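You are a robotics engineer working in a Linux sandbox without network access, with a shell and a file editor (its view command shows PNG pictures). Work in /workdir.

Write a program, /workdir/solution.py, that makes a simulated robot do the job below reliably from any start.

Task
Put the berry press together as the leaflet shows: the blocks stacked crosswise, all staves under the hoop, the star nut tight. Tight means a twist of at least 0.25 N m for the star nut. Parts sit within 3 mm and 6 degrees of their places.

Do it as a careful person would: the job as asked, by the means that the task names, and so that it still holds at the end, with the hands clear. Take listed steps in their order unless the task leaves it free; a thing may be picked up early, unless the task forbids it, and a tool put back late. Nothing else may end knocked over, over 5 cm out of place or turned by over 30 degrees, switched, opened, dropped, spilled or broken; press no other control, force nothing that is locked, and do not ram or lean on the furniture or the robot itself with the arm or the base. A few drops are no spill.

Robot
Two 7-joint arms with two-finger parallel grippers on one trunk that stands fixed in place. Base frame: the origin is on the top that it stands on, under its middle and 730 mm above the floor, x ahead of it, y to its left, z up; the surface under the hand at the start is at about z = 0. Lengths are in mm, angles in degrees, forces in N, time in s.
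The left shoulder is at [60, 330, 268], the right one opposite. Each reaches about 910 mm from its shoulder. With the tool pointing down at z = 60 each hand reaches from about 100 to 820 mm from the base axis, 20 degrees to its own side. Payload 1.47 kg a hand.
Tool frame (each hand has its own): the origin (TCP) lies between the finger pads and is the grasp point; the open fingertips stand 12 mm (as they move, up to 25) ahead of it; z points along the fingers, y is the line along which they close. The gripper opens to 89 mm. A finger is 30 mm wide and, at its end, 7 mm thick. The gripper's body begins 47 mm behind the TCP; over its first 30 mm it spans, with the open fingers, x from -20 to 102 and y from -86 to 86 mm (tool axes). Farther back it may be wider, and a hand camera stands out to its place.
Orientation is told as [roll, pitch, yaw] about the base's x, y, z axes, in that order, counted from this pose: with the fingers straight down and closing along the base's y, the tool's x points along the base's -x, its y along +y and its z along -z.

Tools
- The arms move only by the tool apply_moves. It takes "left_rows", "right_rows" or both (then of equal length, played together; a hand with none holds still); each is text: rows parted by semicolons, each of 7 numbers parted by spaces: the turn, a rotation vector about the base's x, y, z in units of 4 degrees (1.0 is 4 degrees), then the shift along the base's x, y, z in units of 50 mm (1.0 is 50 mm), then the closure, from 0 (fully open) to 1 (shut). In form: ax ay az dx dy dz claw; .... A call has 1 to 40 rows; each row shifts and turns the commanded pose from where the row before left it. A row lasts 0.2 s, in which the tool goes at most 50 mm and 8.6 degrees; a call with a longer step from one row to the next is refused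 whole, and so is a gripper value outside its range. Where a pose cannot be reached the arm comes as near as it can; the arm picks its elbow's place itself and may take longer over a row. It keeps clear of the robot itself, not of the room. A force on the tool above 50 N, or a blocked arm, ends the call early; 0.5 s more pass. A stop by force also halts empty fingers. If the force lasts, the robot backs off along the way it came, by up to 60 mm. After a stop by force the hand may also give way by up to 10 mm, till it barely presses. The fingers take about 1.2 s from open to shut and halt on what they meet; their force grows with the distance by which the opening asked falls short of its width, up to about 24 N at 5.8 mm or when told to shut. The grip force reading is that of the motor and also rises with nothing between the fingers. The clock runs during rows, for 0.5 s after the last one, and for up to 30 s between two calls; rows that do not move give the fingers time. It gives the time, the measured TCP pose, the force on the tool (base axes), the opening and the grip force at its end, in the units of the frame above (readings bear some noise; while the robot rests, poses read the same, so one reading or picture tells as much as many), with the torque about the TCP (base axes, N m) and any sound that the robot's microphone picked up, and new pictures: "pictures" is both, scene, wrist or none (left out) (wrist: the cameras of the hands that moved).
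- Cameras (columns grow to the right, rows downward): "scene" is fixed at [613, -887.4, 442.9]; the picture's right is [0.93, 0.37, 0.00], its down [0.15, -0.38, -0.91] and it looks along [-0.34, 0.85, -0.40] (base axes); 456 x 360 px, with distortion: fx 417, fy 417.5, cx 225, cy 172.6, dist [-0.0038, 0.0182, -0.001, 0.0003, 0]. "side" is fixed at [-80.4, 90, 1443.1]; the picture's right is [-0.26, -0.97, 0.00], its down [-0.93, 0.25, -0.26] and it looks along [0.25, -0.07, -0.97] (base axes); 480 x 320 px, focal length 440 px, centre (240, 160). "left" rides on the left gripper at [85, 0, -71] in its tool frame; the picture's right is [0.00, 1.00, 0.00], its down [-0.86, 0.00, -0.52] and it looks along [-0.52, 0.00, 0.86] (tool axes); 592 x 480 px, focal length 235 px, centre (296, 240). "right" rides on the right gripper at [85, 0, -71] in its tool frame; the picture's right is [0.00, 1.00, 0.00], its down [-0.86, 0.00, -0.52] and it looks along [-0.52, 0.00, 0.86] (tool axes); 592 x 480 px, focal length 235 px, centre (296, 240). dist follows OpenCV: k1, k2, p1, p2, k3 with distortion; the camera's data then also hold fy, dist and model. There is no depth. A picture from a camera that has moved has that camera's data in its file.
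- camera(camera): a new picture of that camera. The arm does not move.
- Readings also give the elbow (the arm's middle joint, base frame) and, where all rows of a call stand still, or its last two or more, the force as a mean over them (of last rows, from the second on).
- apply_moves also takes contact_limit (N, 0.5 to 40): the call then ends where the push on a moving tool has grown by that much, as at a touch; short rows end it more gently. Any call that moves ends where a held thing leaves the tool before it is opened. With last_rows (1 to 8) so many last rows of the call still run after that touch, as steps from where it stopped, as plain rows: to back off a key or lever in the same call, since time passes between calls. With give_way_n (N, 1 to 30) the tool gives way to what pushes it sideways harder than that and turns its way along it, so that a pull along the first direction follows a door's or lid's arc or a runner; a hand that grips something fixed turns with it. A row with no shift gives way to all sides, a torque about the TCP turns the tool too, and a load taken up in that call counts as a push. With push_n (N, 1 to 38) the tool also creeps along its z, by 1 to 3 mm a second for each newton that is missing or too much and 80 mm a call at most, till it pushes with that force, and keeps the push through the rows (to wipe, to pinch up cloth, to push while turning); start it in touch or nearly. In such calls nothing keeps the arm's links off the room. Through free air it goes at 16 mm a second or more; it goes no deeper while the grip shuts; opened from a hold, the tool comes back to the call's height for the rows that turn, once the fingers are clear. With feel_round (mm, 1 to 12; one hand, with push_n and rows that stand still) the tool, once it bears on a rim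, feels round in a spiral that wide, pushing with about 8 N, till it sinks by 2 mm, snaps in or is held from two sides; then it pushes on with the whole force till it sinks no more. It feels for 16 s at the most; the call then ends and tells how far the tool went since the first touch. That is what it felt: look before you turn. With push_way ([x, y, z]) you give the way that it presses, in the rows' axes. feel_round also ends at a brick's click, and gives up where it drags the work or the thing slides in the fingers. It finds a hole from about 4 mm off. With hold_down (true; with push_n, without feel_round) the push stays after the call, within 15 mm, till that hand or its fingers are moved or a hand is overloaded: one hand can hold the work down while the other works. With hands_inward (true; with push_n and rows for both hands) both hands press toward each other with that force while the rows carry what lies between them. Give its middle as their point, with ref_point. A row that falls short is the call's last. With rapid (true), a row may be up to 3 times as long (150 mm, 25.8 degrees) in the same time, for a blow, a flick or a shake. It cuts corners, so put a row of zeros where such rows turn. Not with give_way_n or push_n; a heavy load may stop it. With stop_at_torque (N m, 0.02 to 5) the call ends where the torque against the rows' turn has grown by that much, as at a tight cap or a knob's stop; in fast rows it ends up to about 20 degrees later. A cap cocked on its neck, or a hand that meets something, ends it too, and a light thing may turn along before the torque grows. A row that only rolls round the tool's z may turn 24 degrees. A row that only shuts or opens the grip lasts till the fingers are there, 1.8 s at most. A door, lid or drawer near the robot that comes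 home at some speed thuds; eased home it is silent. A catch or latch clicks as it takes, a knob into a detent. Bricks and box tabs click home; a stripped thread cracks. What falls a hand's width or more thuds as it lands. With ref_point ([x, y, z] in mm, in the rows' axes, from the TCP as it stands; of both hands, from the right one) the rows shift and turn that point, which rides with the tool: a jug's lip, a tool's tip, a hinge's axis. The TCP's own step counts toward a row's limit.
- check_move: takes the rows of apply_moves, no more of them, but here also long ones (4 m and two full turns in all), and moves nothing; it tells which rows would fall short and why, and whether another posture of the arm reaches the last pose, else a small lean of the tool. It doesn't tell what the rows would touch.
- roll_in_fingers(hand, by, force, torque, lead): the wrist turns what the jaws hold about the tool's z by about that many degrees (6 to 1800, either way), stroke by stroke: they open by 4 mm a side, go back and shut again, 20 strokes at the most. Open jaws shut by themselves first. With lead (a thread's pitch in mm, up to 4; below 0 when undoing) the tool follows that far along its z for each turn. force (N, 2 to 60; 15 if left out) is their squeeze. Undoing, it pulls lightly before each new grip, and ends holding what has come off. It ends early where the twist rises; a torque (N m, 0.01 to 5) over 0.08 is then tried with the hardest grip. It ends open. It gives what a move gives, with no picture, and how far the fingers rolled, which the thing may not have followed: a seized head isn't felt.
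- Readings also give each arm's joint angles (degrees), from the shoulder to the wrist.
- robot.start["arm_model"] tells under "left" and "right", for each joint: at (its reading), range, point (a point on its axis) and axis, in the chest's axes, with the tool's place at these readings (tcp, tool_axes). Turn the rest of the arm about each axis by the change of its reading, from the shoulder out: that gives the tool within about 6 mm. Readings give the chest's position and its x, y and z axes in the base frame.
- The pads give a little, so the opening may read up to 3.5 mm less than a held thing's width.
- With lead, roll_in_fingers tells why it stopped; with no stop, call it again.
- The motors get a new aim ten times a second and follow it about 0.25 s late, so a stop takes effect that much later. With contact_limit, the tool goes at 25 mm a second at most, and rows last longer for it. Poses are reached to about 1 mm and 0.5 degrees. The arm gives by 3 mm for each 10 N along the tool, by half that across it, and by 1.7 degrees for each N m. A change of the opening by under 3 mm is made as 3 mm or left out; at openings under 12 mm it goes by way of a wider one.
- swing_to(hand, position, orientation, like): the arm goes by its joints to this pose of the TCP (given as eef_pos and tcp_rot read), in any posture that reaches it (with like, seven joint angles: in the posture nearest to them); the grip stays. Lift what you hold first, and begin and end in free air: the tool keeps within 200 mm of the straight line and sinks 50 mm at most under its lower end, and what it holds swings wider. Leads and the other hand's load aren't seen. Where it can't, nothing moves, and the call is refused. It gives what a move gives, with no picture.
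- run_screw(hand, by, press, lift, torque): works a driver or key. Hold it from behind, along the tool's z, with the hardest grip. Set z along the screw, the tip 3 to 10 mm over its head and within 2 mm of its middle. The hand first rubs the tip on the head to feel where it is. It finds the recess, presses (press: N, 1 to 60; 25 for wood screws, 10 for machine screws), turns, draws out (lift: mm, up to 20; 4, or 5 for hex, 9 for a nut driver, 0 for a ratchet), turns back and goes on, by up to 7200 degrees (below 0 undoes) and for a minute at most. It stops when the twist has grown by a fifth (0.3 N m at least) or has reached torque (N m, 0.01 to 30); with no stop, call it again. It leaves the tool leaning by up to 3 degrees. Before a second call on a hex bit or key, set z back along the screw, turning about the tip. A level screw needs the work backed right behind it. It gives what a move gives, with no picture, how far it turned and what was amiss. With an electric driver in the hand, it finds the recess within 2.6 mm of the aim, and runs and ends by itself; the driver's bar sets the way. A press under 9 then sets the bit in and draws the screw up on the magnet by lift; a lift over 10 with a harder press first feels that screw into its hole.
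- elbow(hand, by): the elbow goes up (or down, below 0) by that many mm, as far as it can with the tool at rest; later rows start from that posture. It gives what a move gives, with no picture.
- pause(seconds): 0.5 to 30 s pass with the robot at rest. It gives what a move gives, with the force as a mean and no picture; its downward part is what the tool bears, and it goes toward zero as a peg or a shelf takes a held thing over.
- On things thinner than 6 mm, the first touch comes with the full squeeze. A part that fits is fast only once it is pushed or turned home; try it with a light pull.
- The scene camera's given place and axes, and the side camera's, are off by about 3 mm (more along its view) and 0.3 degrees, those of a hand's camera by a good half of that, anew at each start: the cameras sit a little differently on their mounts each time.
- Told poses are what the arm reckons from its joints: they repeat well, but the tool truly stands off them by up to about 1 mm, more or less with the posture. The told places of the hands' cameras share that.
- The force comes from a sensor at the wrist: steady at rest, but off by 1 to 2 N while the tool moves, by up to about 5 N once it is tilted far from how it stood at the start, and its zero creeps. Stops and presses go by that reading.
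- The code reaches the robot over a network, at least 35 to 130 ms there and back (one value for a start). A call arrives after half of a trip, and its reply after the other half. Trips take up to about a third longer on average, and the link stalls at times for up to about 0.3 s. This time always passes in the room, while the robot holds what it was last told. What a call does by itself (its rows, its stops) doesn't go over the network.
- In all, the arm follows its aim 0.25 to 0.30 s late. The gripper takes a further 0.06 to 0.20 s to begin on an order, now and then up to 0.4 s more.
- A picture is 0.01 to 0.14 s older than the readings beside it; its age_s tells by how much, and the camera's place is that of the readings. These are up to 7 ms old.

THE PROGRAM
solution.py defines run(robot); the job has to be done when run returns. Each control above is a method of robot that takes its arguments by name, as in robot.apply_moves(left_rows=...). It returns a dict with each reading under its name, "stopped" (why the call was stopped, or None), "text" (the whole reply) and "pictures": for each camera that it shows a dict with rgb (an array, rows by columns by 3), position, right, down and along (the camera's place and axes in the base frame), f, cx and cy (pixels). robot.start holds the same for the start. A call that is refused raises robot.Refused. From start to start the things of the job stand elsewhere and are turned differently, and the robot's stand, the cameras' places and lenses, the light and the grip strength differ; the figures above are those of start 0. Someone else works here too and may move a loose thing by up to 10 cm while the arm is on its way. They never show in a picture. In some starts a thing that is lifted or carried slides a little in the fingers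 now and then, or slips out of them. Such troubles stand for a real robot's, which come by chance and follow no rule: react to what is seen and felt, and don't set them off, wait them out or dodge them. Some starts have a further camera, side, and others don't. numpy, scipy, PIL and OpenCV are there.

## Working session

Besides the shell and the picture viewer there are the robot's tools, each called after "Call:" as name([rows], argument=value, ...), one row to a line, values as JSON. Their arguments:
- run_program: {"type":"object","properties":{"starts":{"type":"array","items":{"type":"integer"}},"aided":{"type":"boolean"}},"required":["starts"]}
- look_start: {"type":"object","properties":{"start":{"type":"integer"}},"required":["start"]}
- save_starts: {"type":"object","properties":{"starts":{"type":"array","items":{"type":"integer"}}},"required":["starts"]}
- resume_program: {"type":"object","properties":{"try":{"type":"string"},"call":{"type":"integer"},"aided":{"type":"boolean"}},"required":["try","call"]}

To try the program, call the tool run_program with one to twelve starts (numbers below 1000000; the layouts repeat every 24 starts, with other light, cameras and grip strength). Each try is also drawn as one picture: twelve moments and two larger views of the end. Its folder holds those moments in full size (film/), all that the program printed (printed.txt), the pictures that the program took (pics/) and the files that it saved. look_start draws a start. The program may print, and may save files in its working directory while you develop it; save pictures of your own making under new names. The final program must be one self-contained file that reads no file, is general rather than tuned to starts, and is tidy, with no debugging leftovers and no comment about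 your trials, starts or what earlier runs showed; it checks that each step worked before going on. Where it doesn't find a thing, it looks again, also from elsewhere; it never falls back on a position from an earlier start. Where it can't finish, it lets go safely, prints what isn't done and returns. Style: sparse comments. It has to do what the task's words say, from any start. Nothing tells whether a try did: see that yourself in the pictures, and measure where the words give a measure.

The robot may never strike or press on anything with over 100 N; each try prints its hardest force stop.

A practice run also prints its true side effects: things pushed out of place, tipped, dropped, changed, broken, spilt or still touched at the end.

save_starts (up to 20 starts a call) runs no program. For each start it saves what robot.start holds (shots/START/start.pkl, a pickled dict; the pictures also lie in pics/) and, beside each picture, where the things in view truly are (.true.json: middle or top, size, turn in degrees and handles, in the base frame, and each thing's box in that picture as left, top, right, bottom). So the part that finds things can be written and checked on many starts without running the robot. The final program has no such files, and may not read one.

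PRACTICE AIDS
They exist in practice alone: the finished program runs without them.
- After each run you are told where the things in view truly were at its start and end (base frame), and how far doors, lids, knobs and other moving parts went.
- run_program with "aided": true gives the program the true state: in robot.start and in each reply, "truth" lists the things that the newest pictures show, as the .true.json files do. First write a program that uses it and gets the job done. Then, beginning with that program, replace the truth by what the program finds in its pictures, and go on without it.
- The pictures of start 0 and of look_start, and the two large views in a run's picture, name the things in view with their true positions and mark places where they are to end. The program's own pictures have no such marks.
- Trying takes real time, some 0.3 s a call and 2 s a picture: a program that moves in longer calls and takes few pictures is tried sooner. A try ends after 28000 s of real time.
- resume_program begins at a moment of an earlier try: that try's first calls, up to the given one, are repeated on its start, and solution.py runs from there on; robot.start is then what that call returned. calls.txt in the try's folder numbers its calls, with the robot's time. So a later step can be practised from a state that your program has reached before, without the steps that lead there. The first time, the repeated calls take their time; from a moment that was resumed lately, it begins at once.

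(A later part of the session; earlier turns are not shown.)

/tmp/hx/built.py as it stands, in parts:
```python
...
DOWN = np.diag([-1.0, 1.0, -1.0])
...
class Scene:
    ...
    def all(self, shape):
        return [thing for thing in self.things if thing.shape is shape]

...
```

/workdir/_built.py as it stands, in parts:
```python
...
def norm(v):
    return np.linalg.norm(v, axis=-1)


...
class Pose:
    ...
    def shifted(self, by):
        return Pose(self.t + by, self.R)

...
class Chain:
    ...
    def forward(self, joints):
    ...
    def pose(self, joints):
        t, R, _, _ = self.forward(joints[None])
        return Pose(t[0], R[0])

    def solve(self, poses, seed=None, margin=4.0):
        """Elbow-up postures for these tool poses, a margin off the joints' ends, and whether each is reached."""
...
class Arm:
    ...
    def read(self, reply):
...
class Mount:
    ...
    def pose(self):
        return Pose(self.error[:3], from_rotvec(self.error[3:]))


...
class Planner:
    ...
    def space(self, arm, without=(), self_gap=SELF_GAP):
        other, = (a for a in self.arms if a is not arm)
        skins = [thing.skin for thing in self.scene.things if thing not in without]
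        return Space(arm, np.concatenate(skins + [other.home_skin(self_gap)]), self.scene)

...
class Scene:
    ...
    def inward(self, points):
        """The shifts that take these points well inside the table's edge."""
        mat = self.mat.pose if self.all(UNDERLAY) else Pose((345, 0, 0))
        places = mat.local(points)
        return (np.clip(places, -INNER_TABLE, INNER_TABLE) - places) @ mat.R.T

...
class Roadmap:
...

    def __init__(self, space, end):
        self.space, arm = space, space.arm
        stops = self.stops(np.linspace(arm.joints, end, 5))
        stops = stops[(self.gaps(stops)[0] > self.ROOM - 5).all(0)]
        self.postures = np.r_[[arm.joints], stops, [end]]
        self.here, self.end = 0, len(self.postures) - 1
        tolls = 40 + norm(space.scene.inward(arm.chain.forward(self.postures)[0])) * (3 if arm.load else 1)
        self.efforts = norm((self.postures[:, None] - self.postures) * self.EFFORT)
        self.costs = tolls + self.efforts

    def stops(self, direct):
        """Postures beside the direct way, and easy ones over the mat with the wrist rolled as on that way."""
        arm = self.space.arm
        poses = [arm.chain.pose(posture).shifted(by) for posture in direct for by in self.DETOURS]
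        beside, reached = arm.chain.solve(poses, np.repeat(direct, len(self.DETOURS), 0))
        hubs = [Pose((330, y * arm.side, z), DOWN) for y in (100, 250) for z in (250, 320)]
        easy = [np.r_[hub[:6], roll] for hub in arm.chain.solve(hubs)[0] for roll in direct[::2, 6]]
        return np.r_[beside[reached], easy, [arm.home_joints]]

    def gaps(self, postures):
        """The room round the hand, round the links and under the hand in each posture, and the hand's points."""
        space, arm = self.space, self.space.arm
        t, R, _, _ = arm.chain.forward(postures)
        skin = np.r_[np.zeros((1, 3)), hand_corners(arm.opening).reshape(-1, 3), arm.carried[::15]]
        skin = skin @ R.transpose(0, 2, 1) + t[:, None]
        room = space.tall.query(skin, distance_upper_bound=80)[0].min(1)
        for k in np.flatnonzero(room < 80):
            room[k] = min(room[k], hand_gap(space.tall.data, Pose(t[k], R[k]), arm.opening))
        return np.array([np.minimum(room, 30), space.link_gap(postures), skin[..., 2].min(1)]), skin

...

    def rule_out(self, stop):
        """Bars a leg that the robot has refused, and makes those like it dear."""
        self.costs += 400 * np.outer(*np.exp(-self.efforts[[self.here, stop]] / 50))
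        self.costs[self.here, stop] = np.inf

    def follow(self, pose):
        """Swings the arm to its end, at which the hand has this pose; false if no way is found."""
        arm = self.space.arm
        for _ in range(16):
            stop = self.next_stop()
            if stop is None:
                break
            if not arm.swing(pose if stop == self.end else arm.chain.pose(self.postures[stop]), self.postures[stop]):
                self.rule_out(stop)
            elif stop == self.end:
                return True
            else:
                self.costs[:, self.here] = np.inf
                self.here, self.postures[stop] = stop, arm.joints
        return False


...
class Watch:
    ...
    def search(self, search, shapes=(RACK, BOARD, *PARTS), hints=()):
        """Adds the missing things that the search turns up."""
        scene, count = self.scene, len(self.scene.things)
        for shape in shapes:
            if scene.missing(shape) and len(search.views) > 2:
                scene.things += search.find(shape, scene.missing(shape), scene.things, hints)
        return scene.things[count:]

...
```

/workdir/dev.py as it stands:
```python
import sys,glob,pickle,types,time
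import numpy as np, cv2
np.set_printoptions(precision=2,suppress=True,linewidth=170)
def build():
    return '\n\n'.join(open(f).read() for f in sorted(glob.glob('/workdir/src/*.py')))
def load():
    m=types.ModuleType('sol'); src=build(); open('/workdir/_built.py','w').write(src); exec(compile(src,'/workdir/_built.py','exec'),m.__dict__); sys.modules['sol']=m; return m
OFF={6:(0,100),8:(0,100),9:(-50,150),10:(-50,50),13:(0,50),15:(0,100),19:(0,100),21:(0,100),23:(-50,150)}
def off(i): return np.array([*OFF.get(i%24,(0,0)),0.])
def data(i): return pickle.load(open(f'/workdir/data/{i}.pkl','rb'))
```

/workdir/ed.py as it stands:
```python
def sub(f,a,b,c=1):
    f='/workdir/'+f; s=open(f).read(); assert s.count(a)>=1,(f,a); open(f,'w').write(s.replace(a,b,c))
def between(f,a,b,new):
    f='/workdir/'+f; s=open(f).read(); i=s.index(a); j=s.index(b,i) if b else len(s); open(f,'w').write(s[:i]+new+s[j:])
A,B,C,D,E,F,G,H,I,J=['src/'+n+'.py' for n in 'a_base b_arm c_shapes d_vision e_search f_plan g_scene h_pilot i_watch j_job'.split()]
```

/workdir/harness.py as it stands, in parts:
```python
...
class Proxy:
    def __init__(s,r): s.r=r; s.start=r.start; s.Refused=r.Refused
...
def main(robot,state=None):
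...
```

```bash
cd /workdir && ./lg 058_start139 567 581 all | cut -c1-230; ./lg 058_start139 638 650 all | cut -c1-230;  ./lg 058_start139 725 758 all | cut -c1-230 | tail -22; ./lg 058_start139 846 860 all | cut -c1-230;  ./lg 058_start139 917 945 all | cut -c1-230
```

```text
 567   787  921    refine block (225.2 194.5 18.8) y-103.4 t90.0 sc0.60L moved (-0.3 0.1 0.0) 0.8 ERR(1.2 -0.5 -0.2) true y76.0 t90 True
 567   787  921   CHECK block (225.2 194.5 18.8) y-103.4 t90.0 sc0.60L aside  ERR(1.2 -0.5 -0.2) true y76.0 t90 
 567   787  922 PLAN upper blocks 0.7s block (225.2 194.5 18.8) y-103.4 t90.0 sc0.60L left ASIDE to (225.1 194.5 20.8) gap 25.7 26.9 cost 4.0 1.5 11.0 w 74 op 89.0 86 tilt 30 60
 569   789  924       . apply r (219.8 174.7 193.0) (0.0 -0.3 -103.8) F (-0.1 0.4 0.0) op 38.1 j7 -3 
 570   791  925       . swing r (437.1 -198.8 307.5) (0.8 0.2 167.8) F (0.0 0.4 0.5) op 38.1 j7 32 
 571   793  926       . swing r (269.6 -470.0 350.2) (-0.1 -0.2 80.2) F (0.0 0.2 0.3) op 38.1 j7 66 
 572   794  927       . apply l (270.1 469.4 349.4) (0.0 0.1 -80.1) F (-0.2 -0.1 0.3) op 88.8 j7 66 
 573   796  928       . swing l (234.3 192.0 197.2) (-0.1 -29.8 166.6) F (-0.6 -0.2 0.5) op 88.8 j7 14 
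 576   802  932       . apply l (234.5 192.1 85.5) (-0.1 -29.8 166.8) F (-0.5 0.0 0.4) op 88.8 j7 11 
 577   802  932    refine block (224.3 195.8 18.9) y-103.8 t90.0 sc0.63L moved (-0.9 1.3 0.0) 0.4 ERR(0.3 0.8 -0.1) true y76.0 t90 
 578   805  934       . apply l (233.7 193.6 35.5) (-0.1 -29.9 166.3) F (-0.5 -0.2 0.5) op 88.8 j7 9 
 579   807  939       . apply l (234.1 193.4 35.7) (-0.1 -29.8 166.3) F (-0.4 -0.1 0.6) op 74.0 j7 9 
 580   810  943       . apply l (233.8 193.9 197.4) (-0.1 -30.0 166.3) F (-0.9 -0.1 0.4) op 16.7 j7 13 stopped in row 11 (left hand): the held thing left the tool
 580   810  943    SOUND ['thud']
 580   810  943 TROUBLE the left hand did not get through
 581   811  944       . apply l (233.8 193.9 197.3) (0.0 -30.0 166.3) F (-0.8 -0.3 0.5) op 0.0 j7 13 
 581   811  944 FIND ([array([223.92, 196.31, 180.49])],) 0
 638   861  989 SURVEY  ['(-0.4 0.3 1.8 -0.6 -0.6 -0.4)', '(2.0 -0.7 -3.4 2.0 1.3 -0.5)'] missing []
 638   861  989      block (224.8 195.2 19.0) y76.1 t90.0 sc0.77L ERR(-0.2 -0.8 -0.0) true y76.0 t90
 638   861  990 PLAN upper blocks 0.7s block (224.8 195.2 19.0) y76.1 t90.0 sc0.77L left ASIDE to (225.1 194.5 20.8) gap 25.8 26.9 cost 4.0 1.5 11.0 w 74 op 89.0 86 tilt 30 60
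 639   872  996       . swing r (270.3 -470.8 349.6) (-0.1 0.0 80.0) F (-0.3 0.4 0.8) op 88.8 j7 66 
 640   873  997       . apply l (270.0 469.6 349.9) (0.2 0.1 -80.2) F (-0.4 -0.2 0.1) op 88.8 j7 66 
 641   875  998       . swing l (234.3 191.8 197.1) (0.0 -30.0 165.9) F (-0.7 -0.4 0.3) op 88.8 j7 14 
 644   880 1001       . apply l (233.9 192.6 85.4) (0.1 -30.0 166.2) F (-0.7 -0.3 0.5) op 88.8 j7 11 
 645   880 1002    refine block (225.1 196.3 19.0) y-103.9 t90.0 sc0.65L moved (0.2 1.2 0.0) 0.0 ERR(0.1 0.3 0.0) true y76.0 t90 
 646   883 1004       . apply l (234.5 193.4 35.9) (0.1 -30.0 166.2) F (-0.6 -0.2 0.5) op 88.8 j7 9 
 647   885 1008       . apply l (234.5 193.5 36.1) (0.0 -30.0 166.2) F (-0.6 -0.3 0.6) op 74.0 j7 9 
 648   888 1012       . apply l (234.9 193.5 197.2) (0.1 -30.0 166.2) F (-0.7 -0.2 0.1) op 74.0 j7 13 
 649   891 1016       . swing l (229.5 201.4 239.9) (45.1 1.5 98.5) F (-0.4 0.2 0.5) op 41.3 j7 -70 stopped (left hand): the held thing left the tool
 649   891 1016    SOUND ['thud']
 649   891 1016 TROUBLE the left arm was stopped on its way
 650   892 1016       . apply l (229.5 201.4 239.9) (45.1 1.5 98.5) F (-0.5 0.2 0.6) op 0.0 j7 -70 
 650   892 1016 FIND ([array([215.77, 198.95, 226.01])],) 1
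 740   995 1113       . apply l (218.3 182.3 47.1) (0.2 -45.1 59.9) F (-0.4 -0.6 -0.4) op 74.0 j7 -18 
 741   995 1114    load block (225.1 194.2 32.5) y150.3 t0.1 sc0.60L in hand (-0.1 -0.1 0.1) (0.0 -0.0 -0.2) ERR(0.1 0.2 -0.5) true y150.0 t180
 742   998 1118       . apply l (218.3 182.1 35.0) (0.1 -45.1 59.9) F (-0.5 -0.9 -0.2) op 74.0 j7 -17 stopped in row 12 (left hand): TOUCH
 742   998 1118   LOWER  calls 1 height -0.4 side (0.0 0.0)
 743   999 1121       . apply l (218.4 182.1 34.9) (0.1 -45.1 59.9) F (-0.3 -0.5 -0.3) op 86.1 j7 -17 
 744  1001 1122       . apply l (218.1 182.6 85.3) (0.1 -45.0 59.9) F (-0.3 -0.6 -0.4) op 86.1 j7 -24 
 745  1001 1122    refine block (224.7 193.0 20.8) y150.0 t0.0 sc0.45L moved (-0.4 -0.9 0.0) 0.0 ERR(-0.3 -1.0 -0.2) true y150.0 t180 True
 745  1001 1122   CHECK block (224.7 193.0 20.8) y150.0 t0.0 sc0.45L aside  ERR(-0.3 -1.0 -0.2) true y150.0 t180 
 745  1001 1124 PLAN upper blocks 1.7s block (224.7 193.0 20.8) y150.0 t0.0 sc0.45L left final to (318.5 25.7 97.1) gap 7.3 6.3 cost 11.4 1.5 4.3 w 74 op 89.0 86 tilt 30 30
 747  1004 1126       . apply l (217.7 182.8 199.5) (0.1 -44.9 59.8) F (-0.5 -0.7 -0.3) op 86.1 j7 -36 
 748  1006 1127       . apply l (217.8 182.7 199.3) (0.1 -45.0 59.9) F (-0.4 -0.6 -0.3) op 88.8 j7 -36 
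 749  1007 1128       . swing l (219.8 184.6 197.5) (0.3 -29.9 60.0) F (-0.3 -0.7 -0.3) op 88.8 j7 -46 
 752  1012 1131       . apply l (219.9 185.3 87.9) (0.2 -30.0 60.0) F (-0.2 -0.6 -0.2) op 88.8 j7 -36 
 753  1012 1132    refine block (224.8 193.1 20.8) y150.0 t0.0 sc0.64L moved (0.1 0.1 0.0) 0.1 ERR(-0.2 -0.9 -0.2) true y150.0 t180 
 754  1015 1134       . apply l (220.1 184.4 37.9) (0.2 -30.0 60.0) F (-0.4 -0.7 -0.1) op 88.8 j7 -29 
 755  1017 1138       . apply l (220.1 184.4 38.1) (0.2 -30.0 60.0) F (-0.4 -0.7 0.2) op 74.0 j7 -29 
 756  1020 1142       . apply l (219.0 185.1 199.2) (0.3 -30.0 60.0) F (-0.4 -0.7 -0.6) op 74.0 j7 -46 
 757  1021 1144       . swing l (230.5 131.8 206.8) (-0.3 -30.1 102.2) F (0.5 0.3 -0.4) op 46.4 j7 -18 stopped (left hand): the held thing left the tool
 757  1021 1144    SOUND ['thud']
 757  1021 1144 TROUBLE the left arm was stopped on its way
 758  1022 1145       . apply l (229.0 131.7 207.0) (-0.2 -30.1 101.3) F (-0.5 -1.0 -0.1) op 0.0 j7 -18 
 758  1022 1145 FIND ([array([227.13, 141.43, 189.75])],) 2
 846  1132 1255    refine block (225.8 194.4 18.8) y178.6 t90.0 sc0.68L moved (0.4 -0.8 -0.0) 0.4 ERR(0.8 -1.6 -0.2) true y178.0 t90 True
 846  1132 1255   CHECK block (225.8 194.4 18.8) y178.6 t90.0 sc0.68L aside  ERR(0.8 -1.6 -0.2) true y178.0 t90 
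 846  1132 1255 PLAN upper blocks 0.7s block (225.8 194.4 18.8) y178.6 t90.0 sc0.68L left ASIDE to (225.1 194.5 20.8) gap 5.3 26.9 cost 12.3 1.5 11.0 w 74 op 89.0 86 tilt 29 60
 848  1135 1257       . apply r (245.6 194.6 192.2) (0.1 0.0 178.3) F (-0.2 1.0 0.3) op 38.1 j7 73 
 849  1136 1259       . swing r (451.7 -201.3 314.0) (0.2 0.6 129.1) F (0.0 0.6 0.6) op 38.1 j7 69 
 850  1138 1260       . swing r (269.6 -470.3 350.8) (0.0 -0.2 80.0) F (-0.2 0.8 0.3) op 38.1 j7 66 
 851  1139 1261       . apply l (269.8 470.0 349.9) (0.1 -0.1 -80.0) F (-0.4 -0.6 0.3) op 88.8 j7 66 
 852  1142 1263       . swing l (225.8 184.7 197.4) (0.0 -30.0 88.5) F (-0.5 -0.8 0.1) op 88.8 j7 -29 
 855  1147 1267       . apply l (225.8 185.1 85.7) (-0.1 -30.0 88.8) F (-0.7 -0.9 0.2) op 88.8 j7 -23 
 856  1147 1267    refine block (224.7 195.6 18.8) y178.6 t90.0 sc0.78L moved (-1.0 1.2 -0.0) 0.0 ERR(-0.3 -0.4 -0.2) true y178.0 t90 
 857  1150 1269       . apply l (224.5 186.0 34.9) (-0.1 -30.0 88.8) F (-0.5 -1.0 0.2) op 88.8 j7 -18 
 858  1152 1273       . apply l (224.5 185.8 35.4) (-0.1 -30.0 88.8) F (-0.6 -1.1 0.2) op 74.0 j7 -18 
 859  1156 1278       . apply l (224.5 185.9 197.7) (0.1 -30.0 88.5) F (-0.6 -1.0 -0.3) op 41.3 j7 -29 stopped in row 11 (left hand): the held thing left the tool
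 859  1156 1278    SOUND ['thud']
 859  1156 1278 TROUBLE the left hand did not get through
 860  1156 1279       . apply l (224.7 185.8 197.7) (0.1 -29.9 88.5) F (-0.7 -1.1 0.0) op 0.0 j7 -29 
 860  1156 1279 FIND ([array([224.92, 195.59, 181.06])],) 0
 917  1199 1328 SURVEY  ['(-0.4 0.3 1.8 -0.6 -0.6 -0.4)', '(2.0 -0.7 -3.4 2.0 1.3 -0.5)'] missing []
 917  1199 1328      block (222.7 200.3 20.9) y0.1 t0.0 sc0.77L ERR(0.7 -0.7 -0.1) true y-180.0 t180
 917  1199 1329 PLAN upper blocks 1.5s block (222.7 200.3 20.9) y0.1 t0.0 sc0.77L right final to (318.3 24.9 97.1) gap 6.3 9.7 cost 9.2 0.0 2.1 w 74 op 89.0 86 tilt 15 15
 918  1209 1335       . apply r (566.7 -129.2 231.2) (0.1 25.0 0.1) F (-0.5 0.4 0.3) op 88.8 j7 175 
 919  1214 1339       . swing r (330.4 -99.6 320.2) (0.0 -0.2 -115.8) F (0.1 0.8 0.6) op 88.8 j7 -24 
 920  1217 1340       . swing r (223.4 195.9 195.9) (0.1 15.0 -90.0) F (-0.4 0.6 0.7) op 88.8 j7 -23 
 923  1222 1344       . apply r (223.3 196.2 84.6) (0.1 15.0 -90.0) F (-0.5 0.4 0.7) op 88.8 j7 -25 
 924  1222 1344    refine block (223.2 200.4 20.9) y0.0 t0.0 sc0.80L moved (0.5 0.1 0.0) 0.1 ERR(1.2 -0.6 -0.1) true y-180.0 t180 
 925  1225 1346       . apply r (223.4 196.3 34.7) (0.1 15.0 -90.0) F (-0.1 0.6 0.7) op 88.8 j7 -26 
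 926  1227 1351       . apply r (223.3 196.4 35.0) (0.1 15.0 -90.0) F (-0.2 0.6 0.8) op 74.0 j7 -26 
 927  1231 1356       . apply r (223.3 196.9 196.6) (0.1 15.0 -90.0) F (-0.4 0.5 0.0) op 74.0 j7 -22 
 928  1234 1359       . swing r (314.3 25.2 195.5) (0.0 14.9 -179.7) F (-0.4 1.0 0.2) op 74.0 j7 70 
 930  1234 1360    load block (318.9 25.1 181.2) y-89.6 t0.1 sc0.61L in hand (0.5 0.1 0.4) (-0.0 0.1 0.0) ERR(-0.1 0.1 -0.8) true y90.0 t180
 930  1234 1360    press moved (0.9 -1.0 0.0) 0.08 (340.2 23.9 8.3 -0.0 0.0 0.0)
 931  1237 1364       . apply r (314.4 23.8 118.6) (0.0 14.9 179.8) F (-0.1 0.5 0.4) op 74.0 j7 76 
 932  1237 1364    load block (318.9 23.7 104.3) y-89.9 t0.0 sc0.43L in hand (-0.1 0.0 -0.1) (0.0 0.0 -0.3) ERR(-0.1 -0.3 0.3) true y90.0 t180
 932  1237 1364    press moved (0.1 -0.1 0.0) 0.15 (340.4 23.8 8.3 -0.0 0.1 -0.1)
 933  1238 1365       . apply r (314.4 23.8 118.8) (0.0 14.9 179.9) F (-0.2 0.4 0.4) op 74.0 j7 76 
 934  1241 1369       . apply r (314.4 24.5 109.1) (0.1 14.9 179.9) F (-0.4 0.8 0.8) op 74.0 j7 77 stopped in row 10 (right hand): TOUCH
 934  1241 1369   LOWER  calls 1 height -0.2 side (0.0 0.0)
 934  1241 1369   TRIM 0 (-0.6 0.5 -0.2) (-0.6 0.5 -0.2)
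 935  1242 1372       . apply r (314.4 24.6 109.0) (0.1 14.9 179.4) F (-0.4 0.5 0.3) op 86.1 j7 78 
 936  1244 1373       . apply r (314.6 23.9 159.5) (0.0 14.9 179.4) F (-0.2 0.6 0.4) op 86.1 j7 73 
 937  1244 1374    refine block (319.1 23.4 95.0) y-90.3 t0.1 sc0.61L moved (0.2 -1.0 -0.0) 0.2 ERR(0.1 -0.6 -0.0) true y90.0 t180 True
 937  1244 1374    press moved (-0.1 0.2 0.0) 0.03 (340.3 24.1 8.3 -0.1 0.0 -0.1)
 937  1244 1374   CHECK block (319.1 23.4 95.0) y-90.3 t0.1 sc0.61L seated (0.8 0.2) ERR(0.1 -0.6 -0.0) true y90.0 t180 
 937  1244 1374 PLAN thrust disc 0.2s thrust disc (404.0 -159.6 12.7) y0.0 t0.0 sc0.88L right final to (340.3 24.1 112.6) gap 11.0 7.1 cost 0.6 0.0 0.6 w 58 op 80 70 tilt 0 0
 939  1245 1375       . apply r (314.9 24.1 196.3) (0.0 14.9 179.4) F (-0.2 0.4 0.5) op 86.1 j7 70 
 940  1246 1376       . apply r (315.1 24.1 196.4) (0.0 14.9 179.4) F (-0.1 0.3 0.4) op 79.9 j7 70 
 941  1248 1377       . swing r (403.8 -160.0 192.6) (-0.1 0.2 -150.0) F (-0.4 0.7 0.8) op 79.9 j7 -4 
 944  1254 1381       . apply r (404.1 -159.5 80.9) (0.0 0.2 -150.0) F (-0.4 0.5 0.5) op 79.9 j7 -4 
 945  1254 1381    refine thrust disc (404.3 -159.9 12.7) y-150.0 t0.0 sc0.82L moved (0.3 -0.3 -0.0) 0.0 ERR(0.3 -0.9 -0.3) true y-172.0 t0 
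```

```bash
cd /workdir && cat > t_slip.py <<'EOF'
import sys,re,glob,collections
C=collections.defaultdict(lambda:[0,0]); per=collections.defaultdict(lambda:[0,0])
for f in sorted(glob.glob('runs/05[1-9]_*/log.txt')+glob.glob('runs/06*/log.txt')):
    txt=open(f).read()
    if 'INJECT' in txt: continue
    parts=re.split(r'(?m)^(?=.* PLAN )',txt)[1:]
    for p in parts:
        m=re.search(r'PLAN .*?s (strainer|half plate|block|thrust disc|disc|stave|hoop|star nut|nut) \(.*? t([\d.]+) .* (final|ASIDE) .*cost [\d.]+ ([\d.]+) [\d.]+ w ([\d.]+) .*tilt (\d+) (\d+)',p.split('\n')[0])
        if not m: continue
        slip=bool(re.search(r'left the tool|no longer|slipped|has left|leaves',p))
        t=float(m[2]); key=(m[1],m[5],m[4],'side' if 60<t<120 else 'flat',m[3])
        C[key][0]+=1; C[key][1]+=slip; per[f][0]+=1; per[f][1]+=slip
for k,v in sorted(C.items()):
    if v[0]>=4: print(k,v,'%.0f%%'%(100*v[1]/v[0]))
print(sorted(collections.Counter(v[1] for v in per.values()).items()))
EOF
python t_slip.py
```

```text
('block', '22', '0.0', 'flat', 'ASIDE') [22, 1] 5%
('block', '22', '1.5', 'flat', 'ASIDE') [8, 2] 25%
('block', '22', '1.8', 'flat', 'ASIDE') [31, 0] 0%
('block', '22', '3.3', 'flat', 'ASIDE') [16, 1] 6%
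('block', '22', '8.6', 'flat', 'ASIDE') [6, 0] 0%
('block', '26', '2.0', 'side', 'ASIDE') [22, 0] 0%
('block', '74', '0.0', 'flat', 'final') [170, 2] 1%
('block', '74', '1.5', 'flat', 'ASIDE') [17, 1] 6%
('block', '74', '1.5', 'flat', 'final') [78, 4] 5%
('block', '74', '1.5', 'side', 'ASIDE') [34, 3] 9%
('half plate', '48.3', '0.0', 'flat', 'ASIDE') [4, 0] 0%
('half plate', '48.3', '0.0', 'flat', 'final') [108, 6] 6%
('half plate', '48.3', '9.0', 'flat', 'final') [16, 5] 31%
('half plate', '50', '1.0', 'flat', 'ASIDE') [19, 1] 5%
('hoop', '23', '0.0', 'flat', 'final') [53, 1] 2%
('star nut', '44', '0.0', 'flat', 'final') [54, 3] 6%
('star nut', '49.5', '2.0', 'side', 'ASIDE') [6, 2] 33%
('stave', '12', '0.0', 'flat', 'final') [531, 11] 2%
('stave', '12', '2.0', 'flat', 'final') [18, 0] 0%
('stave', '12', '2.0', 'side', 'ASIDE') [11, 0] 0%
('stave', '12', '3.0', 'flat', 'ASIDE') [5, 0] 0%
('stave', '12', '3.0', 'side', 'ASIDE') [16, 1] 6%
('stave', '31', '2.0', 'flat', 'ASIDE') [6, 0] 0%
('stave', '31', '3.0', 'side', 'ASIDE') [35, 1] 3%
('stave', '31', '4.0', 'flat', 'ASIDE') [9, 0] 0%
('stave', '31', '4.0', 'side', 'ASIDE') [63, 2] 3%
('strainer', '21', '0.0', 'flat', 'final') [68, 5] 7%
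('thrust disc', '58', '0.0', 'flat', 'final') [53, 3] 6%
[(0, 29), (1, 13), (2, 6), (3, 5), (4, 1), (5, 1), (6, 1)]
```

```bash
cd /workdir && ./lg 058_start143 303 385 all | cut -c1-170 | uniq -f3 -c | cut -c1-180; grep -c REFUSED runs/058_*/log.txt; ./lg 058_start141 393 402 all | cut -c1-230
```

```text
      1  303   485  632    refine block (269.0 74.9 95.1) y-90.3 t0.2 sc0.53L moved (-0.2 -0.2 0.0) 0.2 ERR(0.0 -0.1 0.1) true y-90.0 t0 True
      1  303   485  632    press moved (-0.3 0.3 0.0) 0.00 (289.6 75.2 8.6 0.1 0.2 -0.1)
      1  303   485  632   CHECK block (269.0 74.9 95.1) y-90.3 t0.2 sc0.53L seated (0.8 0.2) ERR(0.0 -0.1 0.1) true y-90.0 t0 
      1  303   485  634 PLAN upper blocks 2.6s block (18.6 -243.6 12.9) y-22.3 t0.0 sc0.70L right ASIDE to (214.2 265.5 20.9) gap 3.3 11.8 cost 46.3 1.5 18.2 w 74 op 83 81 tilt 6
      1  305   489  636       . apply l (275.2 75.5 197.4) (-0.3 -30.3 -179.9) F (0.8 0.3 0.0) op 86.1 j7 31 
      1  306   491  638       . swing l (269.0 469.9 350.5) (-0.1 0.0 -80.0) F (0.9 -0.1 0.5) op 86.1 j7 66 
      1  307   492  639       . apply r (269.6 -470.2 349.9) (-0.1 0.3 80.0) F (0.3 -0.4 0.1) op 82.7 j7 66 
      1  308   492  639    REFUSED swing_to it found no way there; nothing moved
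      1  309   496  641       . swing r (362.3 -232.1 291.7) (-27.1 -13.1 -101.9) F (-0.4 -0.9 -0.4) op 82.7 j7 -59 
      1  310   496  641    REFUSED swing_to it found no way there; nothing moved
      1  311   499  643       . swing r (164.8 -227.9 243.9) (0.2 59.8 67.8) F (1.1 -1.9 -1.6) op 82.7 j7 -169 
      1  312   499  643    REFUSED swing_to it found no way there; nothing moved
      1  313   502  645       . swing r (330.2 -249.6 250.1) (0.1 -0.1 6.7) F (0.2 -0.1 0.1) op 82.7 j7 -170 
      1  314   502  645    REFUSED swing_to it found no way there; nothing moved
      1  315   508  648       . swing r (330.3 -250.1 320.2) (0.0 0.1 129.9) F (0.1 -0.2 0.0) op 82.7 j7 66 
      1  316   508  649    REFUSED swing_to it found no way there; nothing moved
      1  317   513  652       . swing r (24.9 -228.5 373.1) (-0.1 59.8 67.4) F (1.2 -1.6 -1.4) op 82.7 j7 -169 
      1  318   513  652    REFUSED swing_to it found no way there; nothing moved
      1  319   519  655       . swing r (269.2 -470.6 530.2) (-0.1 0.1 80.1) F (0.3 -0.3 -0.1) op 82.7 j7 66 
      1  320   519  655    REFUSED swing_to it found no way there; nothing moved
      1  321   521  657       . swing r (286.0 -337.9 468.7) (-1.1 -14.7 167.9) F (-0.4 -0.3 -0.3) op 82.7 j7 8 
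      1  322   521  657    REFUSED swing_to it found no way there; nothing moved
      1  323   523  658       . swing r (129.3 -470.7 400.3) (-0.4 0.1 79.8) F (0.5 -0.2 -0.3) op 82.7 j7 55 
      1  323   523  658 TROUBLE no clear way for the right arm
      1  323   523  661 PLAN upper blocks 2.7s block (18.6 -243.6 12.9) y157.7 t0.0 sc0.70L right ASIDE to (294.1 335.6 20.8) gap 26.6 30.0 cost 12.9 7.1 4.9 w 22 op 44 34 tilt 4
      1  324   527  663       . apply r (129.7 -470.6 400.5) (-0.3 0.2 80.0) F (0.1 -0.3 0.0) op 44.1 j7 55 
      1  325   531  666       . swing r (-18.1 -229.1 196.2) (0.2 45.0 158.1) F (1.6 0.3 0.3) op 44.1 j7 167 
      1  328   537  669       . apply r (-17.7 -229.0 78.4) (0.3 44.9 158.0) F (1.4 0.1 0.0) op 44.1 j7 172 
      1  329   537  670    refine block (18.7 -244.8 12.9) y157.1 t0.0 sc0.68L moved (0.1 -1.3 -0.0) 0.6 ERR(-0.3 -0.8 -0.1) true y158.0 t0 
      1  330   540  672       . apply r (-17.5 -229.4 28.6) (0.3 45.0 157.5) F (1.7 0.2 0.0) op 44.1 j7 175 
      1  331   542  673       . apply r (-17.6 -229.4 28.6) (0.3 44.9 157.5) F (1.5 0.4 0.0) op 22.1 j7 175 
      1  332   544  677       . apply r (-17.0 -230.5 197.5) (0.4 45.0 157.5) F (1.4 0.1 -0.6) op 22.1 j7 165 
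      3  333   544  679    REFUSED swing_to it found no way there; nothing moved
      1  336   551  690       . swing r (-87.5 -230.0 328.4) (0.3 44.9 157.5) F (1.4 0.5 -0.4) op 22.1 j7 168 
      8  337   551  691    REFUSED swing_to it found no way there; nothing moved
      1  345   559  706       . swing r (-17.2 -140.3 247.8) (0.6 44.9 157.7) F (1.5 -0.1 -0.5) op 22.1 j7 156 
      1  346   559  706    REFUSED swing_to it found no way there; nothing moved
      1  347   561  709       . swing r (-157.2 -230.7 247.2) (0.5 44.8 157.6) F (1.7 0.5 -0.7) op 22.1 j7 170 
      1  348   561  709    REFUSED swing_to it found no way there; nothing moved
      1  348   561  709 TROUBLE no clear way for the right arm
      1  349   562  710       . apply r (-157.0 -230.2 247.4) (0.5 44.7 157.6) F (1.4 0.2 -0.3) op 22.1 j7 170 
      1  349   562  710   REPLAN put 2
      1  350   564  714       . swing r (-87.0 -230.3 297.9) (0.6 44.6 157.7) F (1.1 0.1 0.0) op 22.1 j7 150 
      5  351   564  714    REFUSED swing_to it found no way there; nothing moved
      1  356   571  727       . swing r (-157.7 -229.9 428.3) (0.3 44.5 157.6) F (1.5 0.6 -0.1) op 22.1 j7 165 
      9  357   571  728    REFUSED swing_to it found no way there; nothing moved
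      1  365   571  736 TROUBLE no clear way for the right arm
      1  366   576  737       . apply r (-157.5 -230.0 427.9) (0.2 44.5 157.6) F (1.4 0.5 -0.1) op 22.1 j7 165 
      1  366   576  737   REPLAN put 2
      3  367   576  738    REFUSED swing_to it found no way there; nothing moved
      1  370   580  743       . swing r (330.3 -249.8 250.1) (0.1 0.1 31.7) F (-0.1 -0.4 -0.2) op 22.1 j7 163 
      1  371   588  752       . swing r (253.7 265.4 196.7) (0.4 44.6 0.3) F (-0.8 -0.8 -1.4) op 22.1 j7 -118 
      1  373   588  754    load block (217.1 265.3 171.8) y-0.2 t20.0 sc0.55L in hand (-8.3 -0.2 4.5) (-0.0 -19.7 -0.2) ERR(0.1 0.3 0.8) true y1.0 t19
      1  374   593  758       . apply r (254.8 264.3 111.9) (0.2 55.9 -0.1) F (-1.1 -1.0 -1.6) op 22.1 j7 -119 
      1  375   593  759    load block (214.2 264.4 94.7) y-0.3 t8.7 sc0.58L in hand (-0.1 -0.0 -0.2) (0.0 0.0 -0.1) ERR(0.2 0.4 0.7) true y1.0 t8
      1  376   602  768       . apply r (254.5 263.2 59.5) (0.4 55.8 0.2) F (-1.2 -0.7 -1.6) op 22.1 j7 -118 
      1  377   606  774       . apply r (255.0 262.2 43.6) (0.7 56.2 0.3) F (-0.9 -0.7 -0.7) op 22.1 j7 -118 stopped in row 16 (right hand): TOUCH
      1  378   607  778       . apply r (255.0 262.3 44.0) (0.3 55.9 0.0) F (-1.4 -0.8 -0.7) op 22.1 j7 -117 stopped in row 2 (right hand): TOUCH
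      1  378   607  778   LOWER  calls 3 height 5.9 side (-2.1 -3.5)
      1  379   608  781       . apply r (253.8 262.7 44.0) (0.3 55.9 0.0) F (-1.1 -1.0 -1.4) op 34.9 j7 -117 
      1  380   610  783       . apply r (253.0 262.5 94.8) (0.5 55.8 0.6) F (-1.5 -1.0 -0.9) op 34.9 j7 -115 
      1  381   610  783    refine block (215.0 263.0 20.9) y0.7 t0.0 sc0.66L moved (0.6 0.6 0.0) 0.7 ERR(0.0 -0.0 -0.1) true y1.0 t0 True
      1  381   610  783   CHECK block (215.0 263.0 20.9) y0.7 t0.0 sc0.66L aside  ERR(0.0 -0.0 -0.1) true y1.0 t0 
      1  381   610  784 PLAN upper blocks 1.3s block (215.0 263.0 20.9) y0.7 t0.0 sc0.66L left final to (310.6 75.2 97.1) gap 24.4 5.9 cost 12.2 0.0 4.4 w 74 op 89.0 86 tilt 30 3
      1  382   610  785    CHECK right hand would fall short: row 4 (row 4: the arm is stretched; short by 9.0 mm and 0.0 degrees; no clear posture reaches the last pose from her
      1  383   610  786    CHECK right hand would fall short: row 4, 7, 10 (row 4: the arm is stretched; short by 8.0 mm and 0.0 degrees; no clear posture reaches the last pose f
      1  384   610  786    CHECK right hand would fall short: row 9 (row 9: the arm is stretched; short by 17.0 mm and 0.0 degrees; no clear posture reaches the last pose from he
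      1  385   610  786    CHECK right hand would fall short: row 5, 7 (row 5: the arm is stretched; short by 9.0 mm and 0.0 degrees; no clear posture reaches the last pose from 
runs/058_start120/log.txt:3
runs/058_start121/log.txt:0
runs/058_start122/log.txt:2
runs/058_start131/log.txt:0
runs/058_start132/log.txt:2
runs/058_start139/log.txt:0
runs/058_start141/log.txt:4
runs/058_start143/log.txt:39
 393   611  750    REFUSED swing_to it found no way there; nothing moved
 394   611  751    REFUSED swing_to it found no way there; nothing moved
 395   611  752    REFUSED swing_to it found no way there; nothing moved
 396   613  753       . swing r (329.8 -99.9 249.5) (0.0 -0.1 65.4) F (0.3 -0.2 -1.3) op 74.0 j7 154 
 397   620  760       . swing r (239.4 195.6 196.1) (-0.2 45.0 -0.1) F (0.3 -0.2 -1.9) op 74.0 j7 -128 
 399   620  761    load block (224.9 195.6 182.9) y90.4 t0.1 sc0.57 in hand (0.9 -0.0 0.6) (0.0 -0.0 -0.5) ERR(-0.1 -0.4 -1.1) true y91.0 t1
 400   625  767       . apply r (240.0 195.5 87.8) (-0.2 45.1 -0.5) F (0.3 -0.5 -1.6) op 57.5 j7 -135 stopped in row 5 (right hand): the held thing left the tool
 400   625  767 TROUBLE the block has met something too early
 401   626  768       . apply r (239.8 195.5 87.4) (-0.3 45.1 -0.6) F (0.4 -0.4 -1.8) op 0.0 j7 -135 
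 401   626  768 FIND ([array([225.26, 195.55,  74.25]), array([225.26, 195.55,  74.25])],) 0
```

View /workdir/runs/058_start139/film.png

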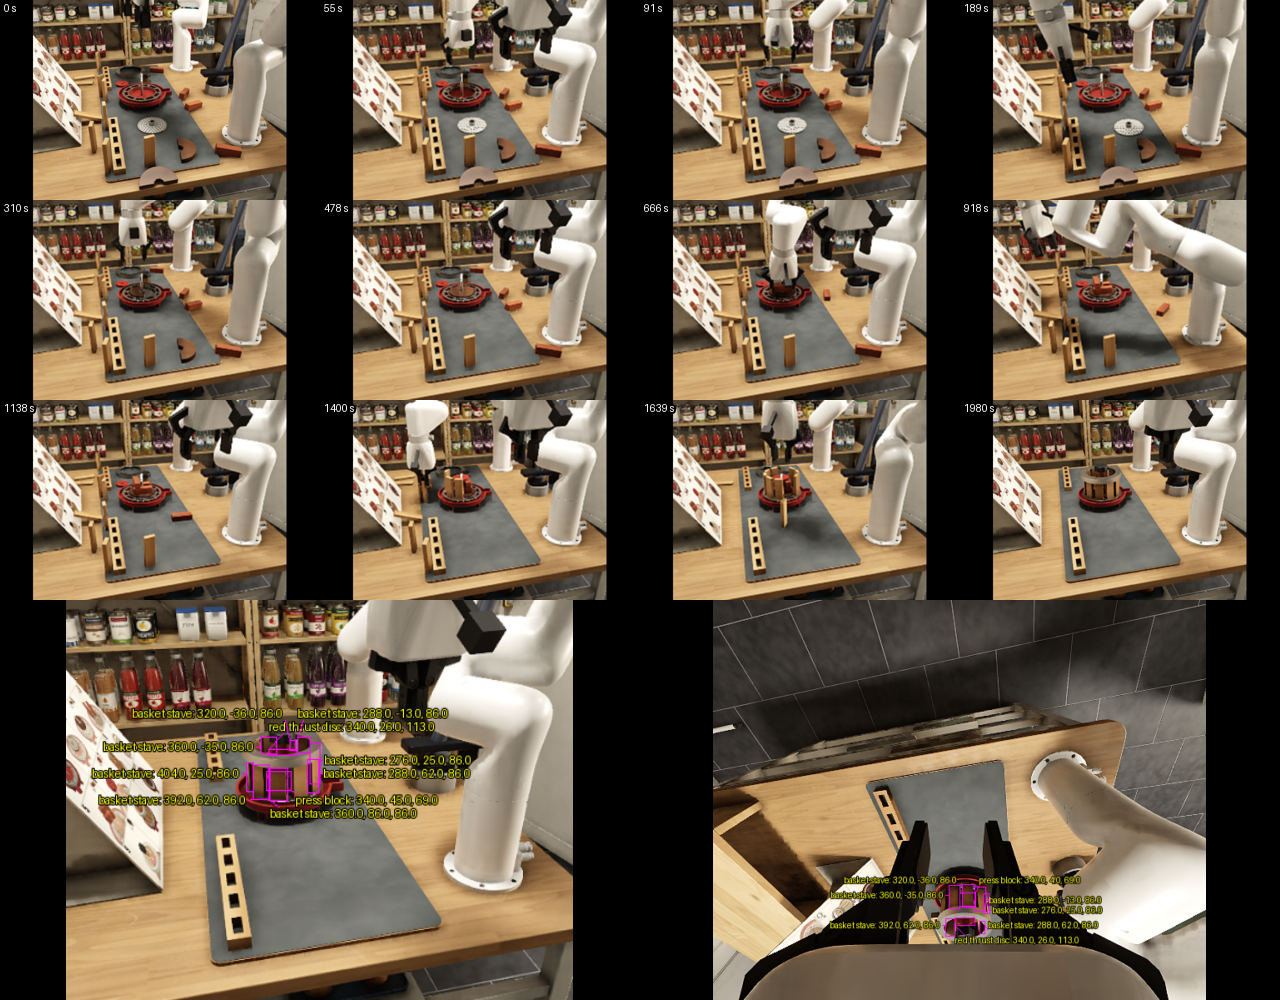

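```bash
cd /workdir && cat > /tmp/e3.py <<'EOF'
from ed import *
between(H,"    def __init__(self, space, end):","    def gaps(self, postures):",'''    def __init__(self, space, end):
        self.space, arm = space, space.arm
        hubs = arm.chain.solve([Pose((330, y * arm.side, z), DOWN) for y in (100, 250) for z in (250, 320)])[0][:, :6]
        stops = self.stops(np.linspace(arm.joints, end, 5), hubs)
        stops = stops[(self.gaps(stops)[0] > self.ROOM - 5).all(0)]
        self.postures = np.r_[[arm.joints], stops, [end]]
        self.here, self.end = 0, len(self.postures) - 1
        tolls = 40 + norm(space.scene.inward(arm.chain.forward(self.postures)[0])) * (3 if arm.load else 1)
        self.costs = tolls + norm((self.postures[:, None] - self.postures) * self.EFFORT)
        self.awkwardness = norm(self.postures[:, None, :6] - hubs).min(1)

    def stops(self, direct, hubs):
        """Postures beside the direct way, and easy ones over the mat with the wrist rolled as on that way."""
        arm = self.space.arm
        poses = [arm.chain.pose(posture).shifted(by) for posture in direct for by in self.DETOURS]
        beside, reached = arm.chain.solve(poses, np.repeat(direct, len(self.DETOURS), 0))
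        easy = [np.r_[hub, roll] for hub in hubs for roll in direct[::2, 6]]
        return np.r_[beside[reached], easy, [arm.home_joints]]

''')
between(H,"    def rule_out(self, stop):","    def follow(self, pose):",'''    def rule_out(self, stop):
        """Bars a leg that the robot has refused, and leans toward the easy postures from then on."""
        self.costs += self.awkwardness / 2
        self.costs[self.here, stop] = np.inf

''')
EOF
python /tmp/e3.py; grep -n '.\{121,\}' src/*.py; ls runs/058_start143/ov/03*.state; cat > solution.py <<'EOF'
exec(open('/workdir/harness.py').read())
ST['limit']=14; ST['back']=4; ST['upto']=7
def run(robot): main(robot,'/workdir/runs/058_start143/ov/0303_plan.state')
EOF
```

```text
runs/058_start143/ov/0303_plan.state
runs/058_start143/ov/0323_plan.state
runs/058_start143/ov/0381_plan.state
```

Call:
resume_program(try="058_start143", call=303, aided=true)

```text
start 143: the program ran to its end; ended at 602 s after 65 calls; force stops 0; side effects: none; picture: runs/059_start143/film.png
truly, at the start (base frame, mm): round strainer middle [310.0, 260.0, 18.0], turned -90.0 degrees; half pressing plate middle [341.0, 410.0, 16.0], turned -90.0 degrees; half pressing plate middle [207.0, 462.0, 16.0], turned 60.0 degrees; press block middle [172.0, 351.0, 21.0], turned -80.0 degrees; press block middle [100.0, 127.0, 17.0], turned -57.0 degrees; press block middle [143.0, -210.0, 21.0], turned 173.0 degrees; press block middle [19.0, -244.0, 13.0], turned 158.0 degrees; red thrust disc middle [340.0, -95.0, 13.0], turned -90.0 degrees; basket stave middle [475.0, 177.0, 50.0], turned 81.0 degrees; basket stave middle [435.0, 120.0, 58.0], turned -168.0 degrees; basket stave middle [286.0, 514.0, 50.0],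 turned 57.0 degrees; basket stave middle [429.0, 513.0, 50.0], turned 63.0 degrees; basket stave middle [492.0, 434.0, 50.0], turned -160.0 degrees; basket stave middle [508.0, -70.0, 23.0], turned 4.0 degrees; basket stave middle [426.0, 69.0, 58.0], turned 21.0 degrees; basket stave middle [420.0, -193.0, 58.0], turned -90.0 degrees
truly, at the end (base frame, mm): round strainer middle [290.0, 75.0, 46.0], turned -83.0 degrees; half pressing plate middle [264.0, 75.0, 48.0], turned 89.0 degrees; half pressing plate middle [315.0, 75.0, 48.0], turned -90.0 degrees; press block middle [269.0, 75.0, 95.0], turned -90.0 degrees; press block middle [290.0, 54.0, 69.0], turned 180.0 degrees; press block middle [291.0, 95.0, 69.0], turned -180.0 degrees; press block middle [311.0, 75.0, 95.0], turned -90.0 degrees; red thrust disc middle [340.0, -95.0, 13.0], turned -90.0 degrees; basket stave middle [475.0, 177.0, 50.0], turned 81.0 degrees; basket stave middle [435.0, 120.0, 58.0], turned -168.0 degrees; basket stave middle [286.0, 514.0, 50.0], turned 57.0 degrees; basket stave middle [429.0, 513.0, 50.0], turned 63.0 degrees; basket stave middle [492.0, 434.0, 50.0], turned -160.0 degrees; basket stave middle [508.0, -70.0, 23.0], turned 4.0 degrees; basket stave middle [426.0, 69.0, 58.0], turned 21.0 degrees; basket stave middle [420.0, -193.0, 58.0], turned -90.0 degrees
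ABORT 7 seated, best 7
```

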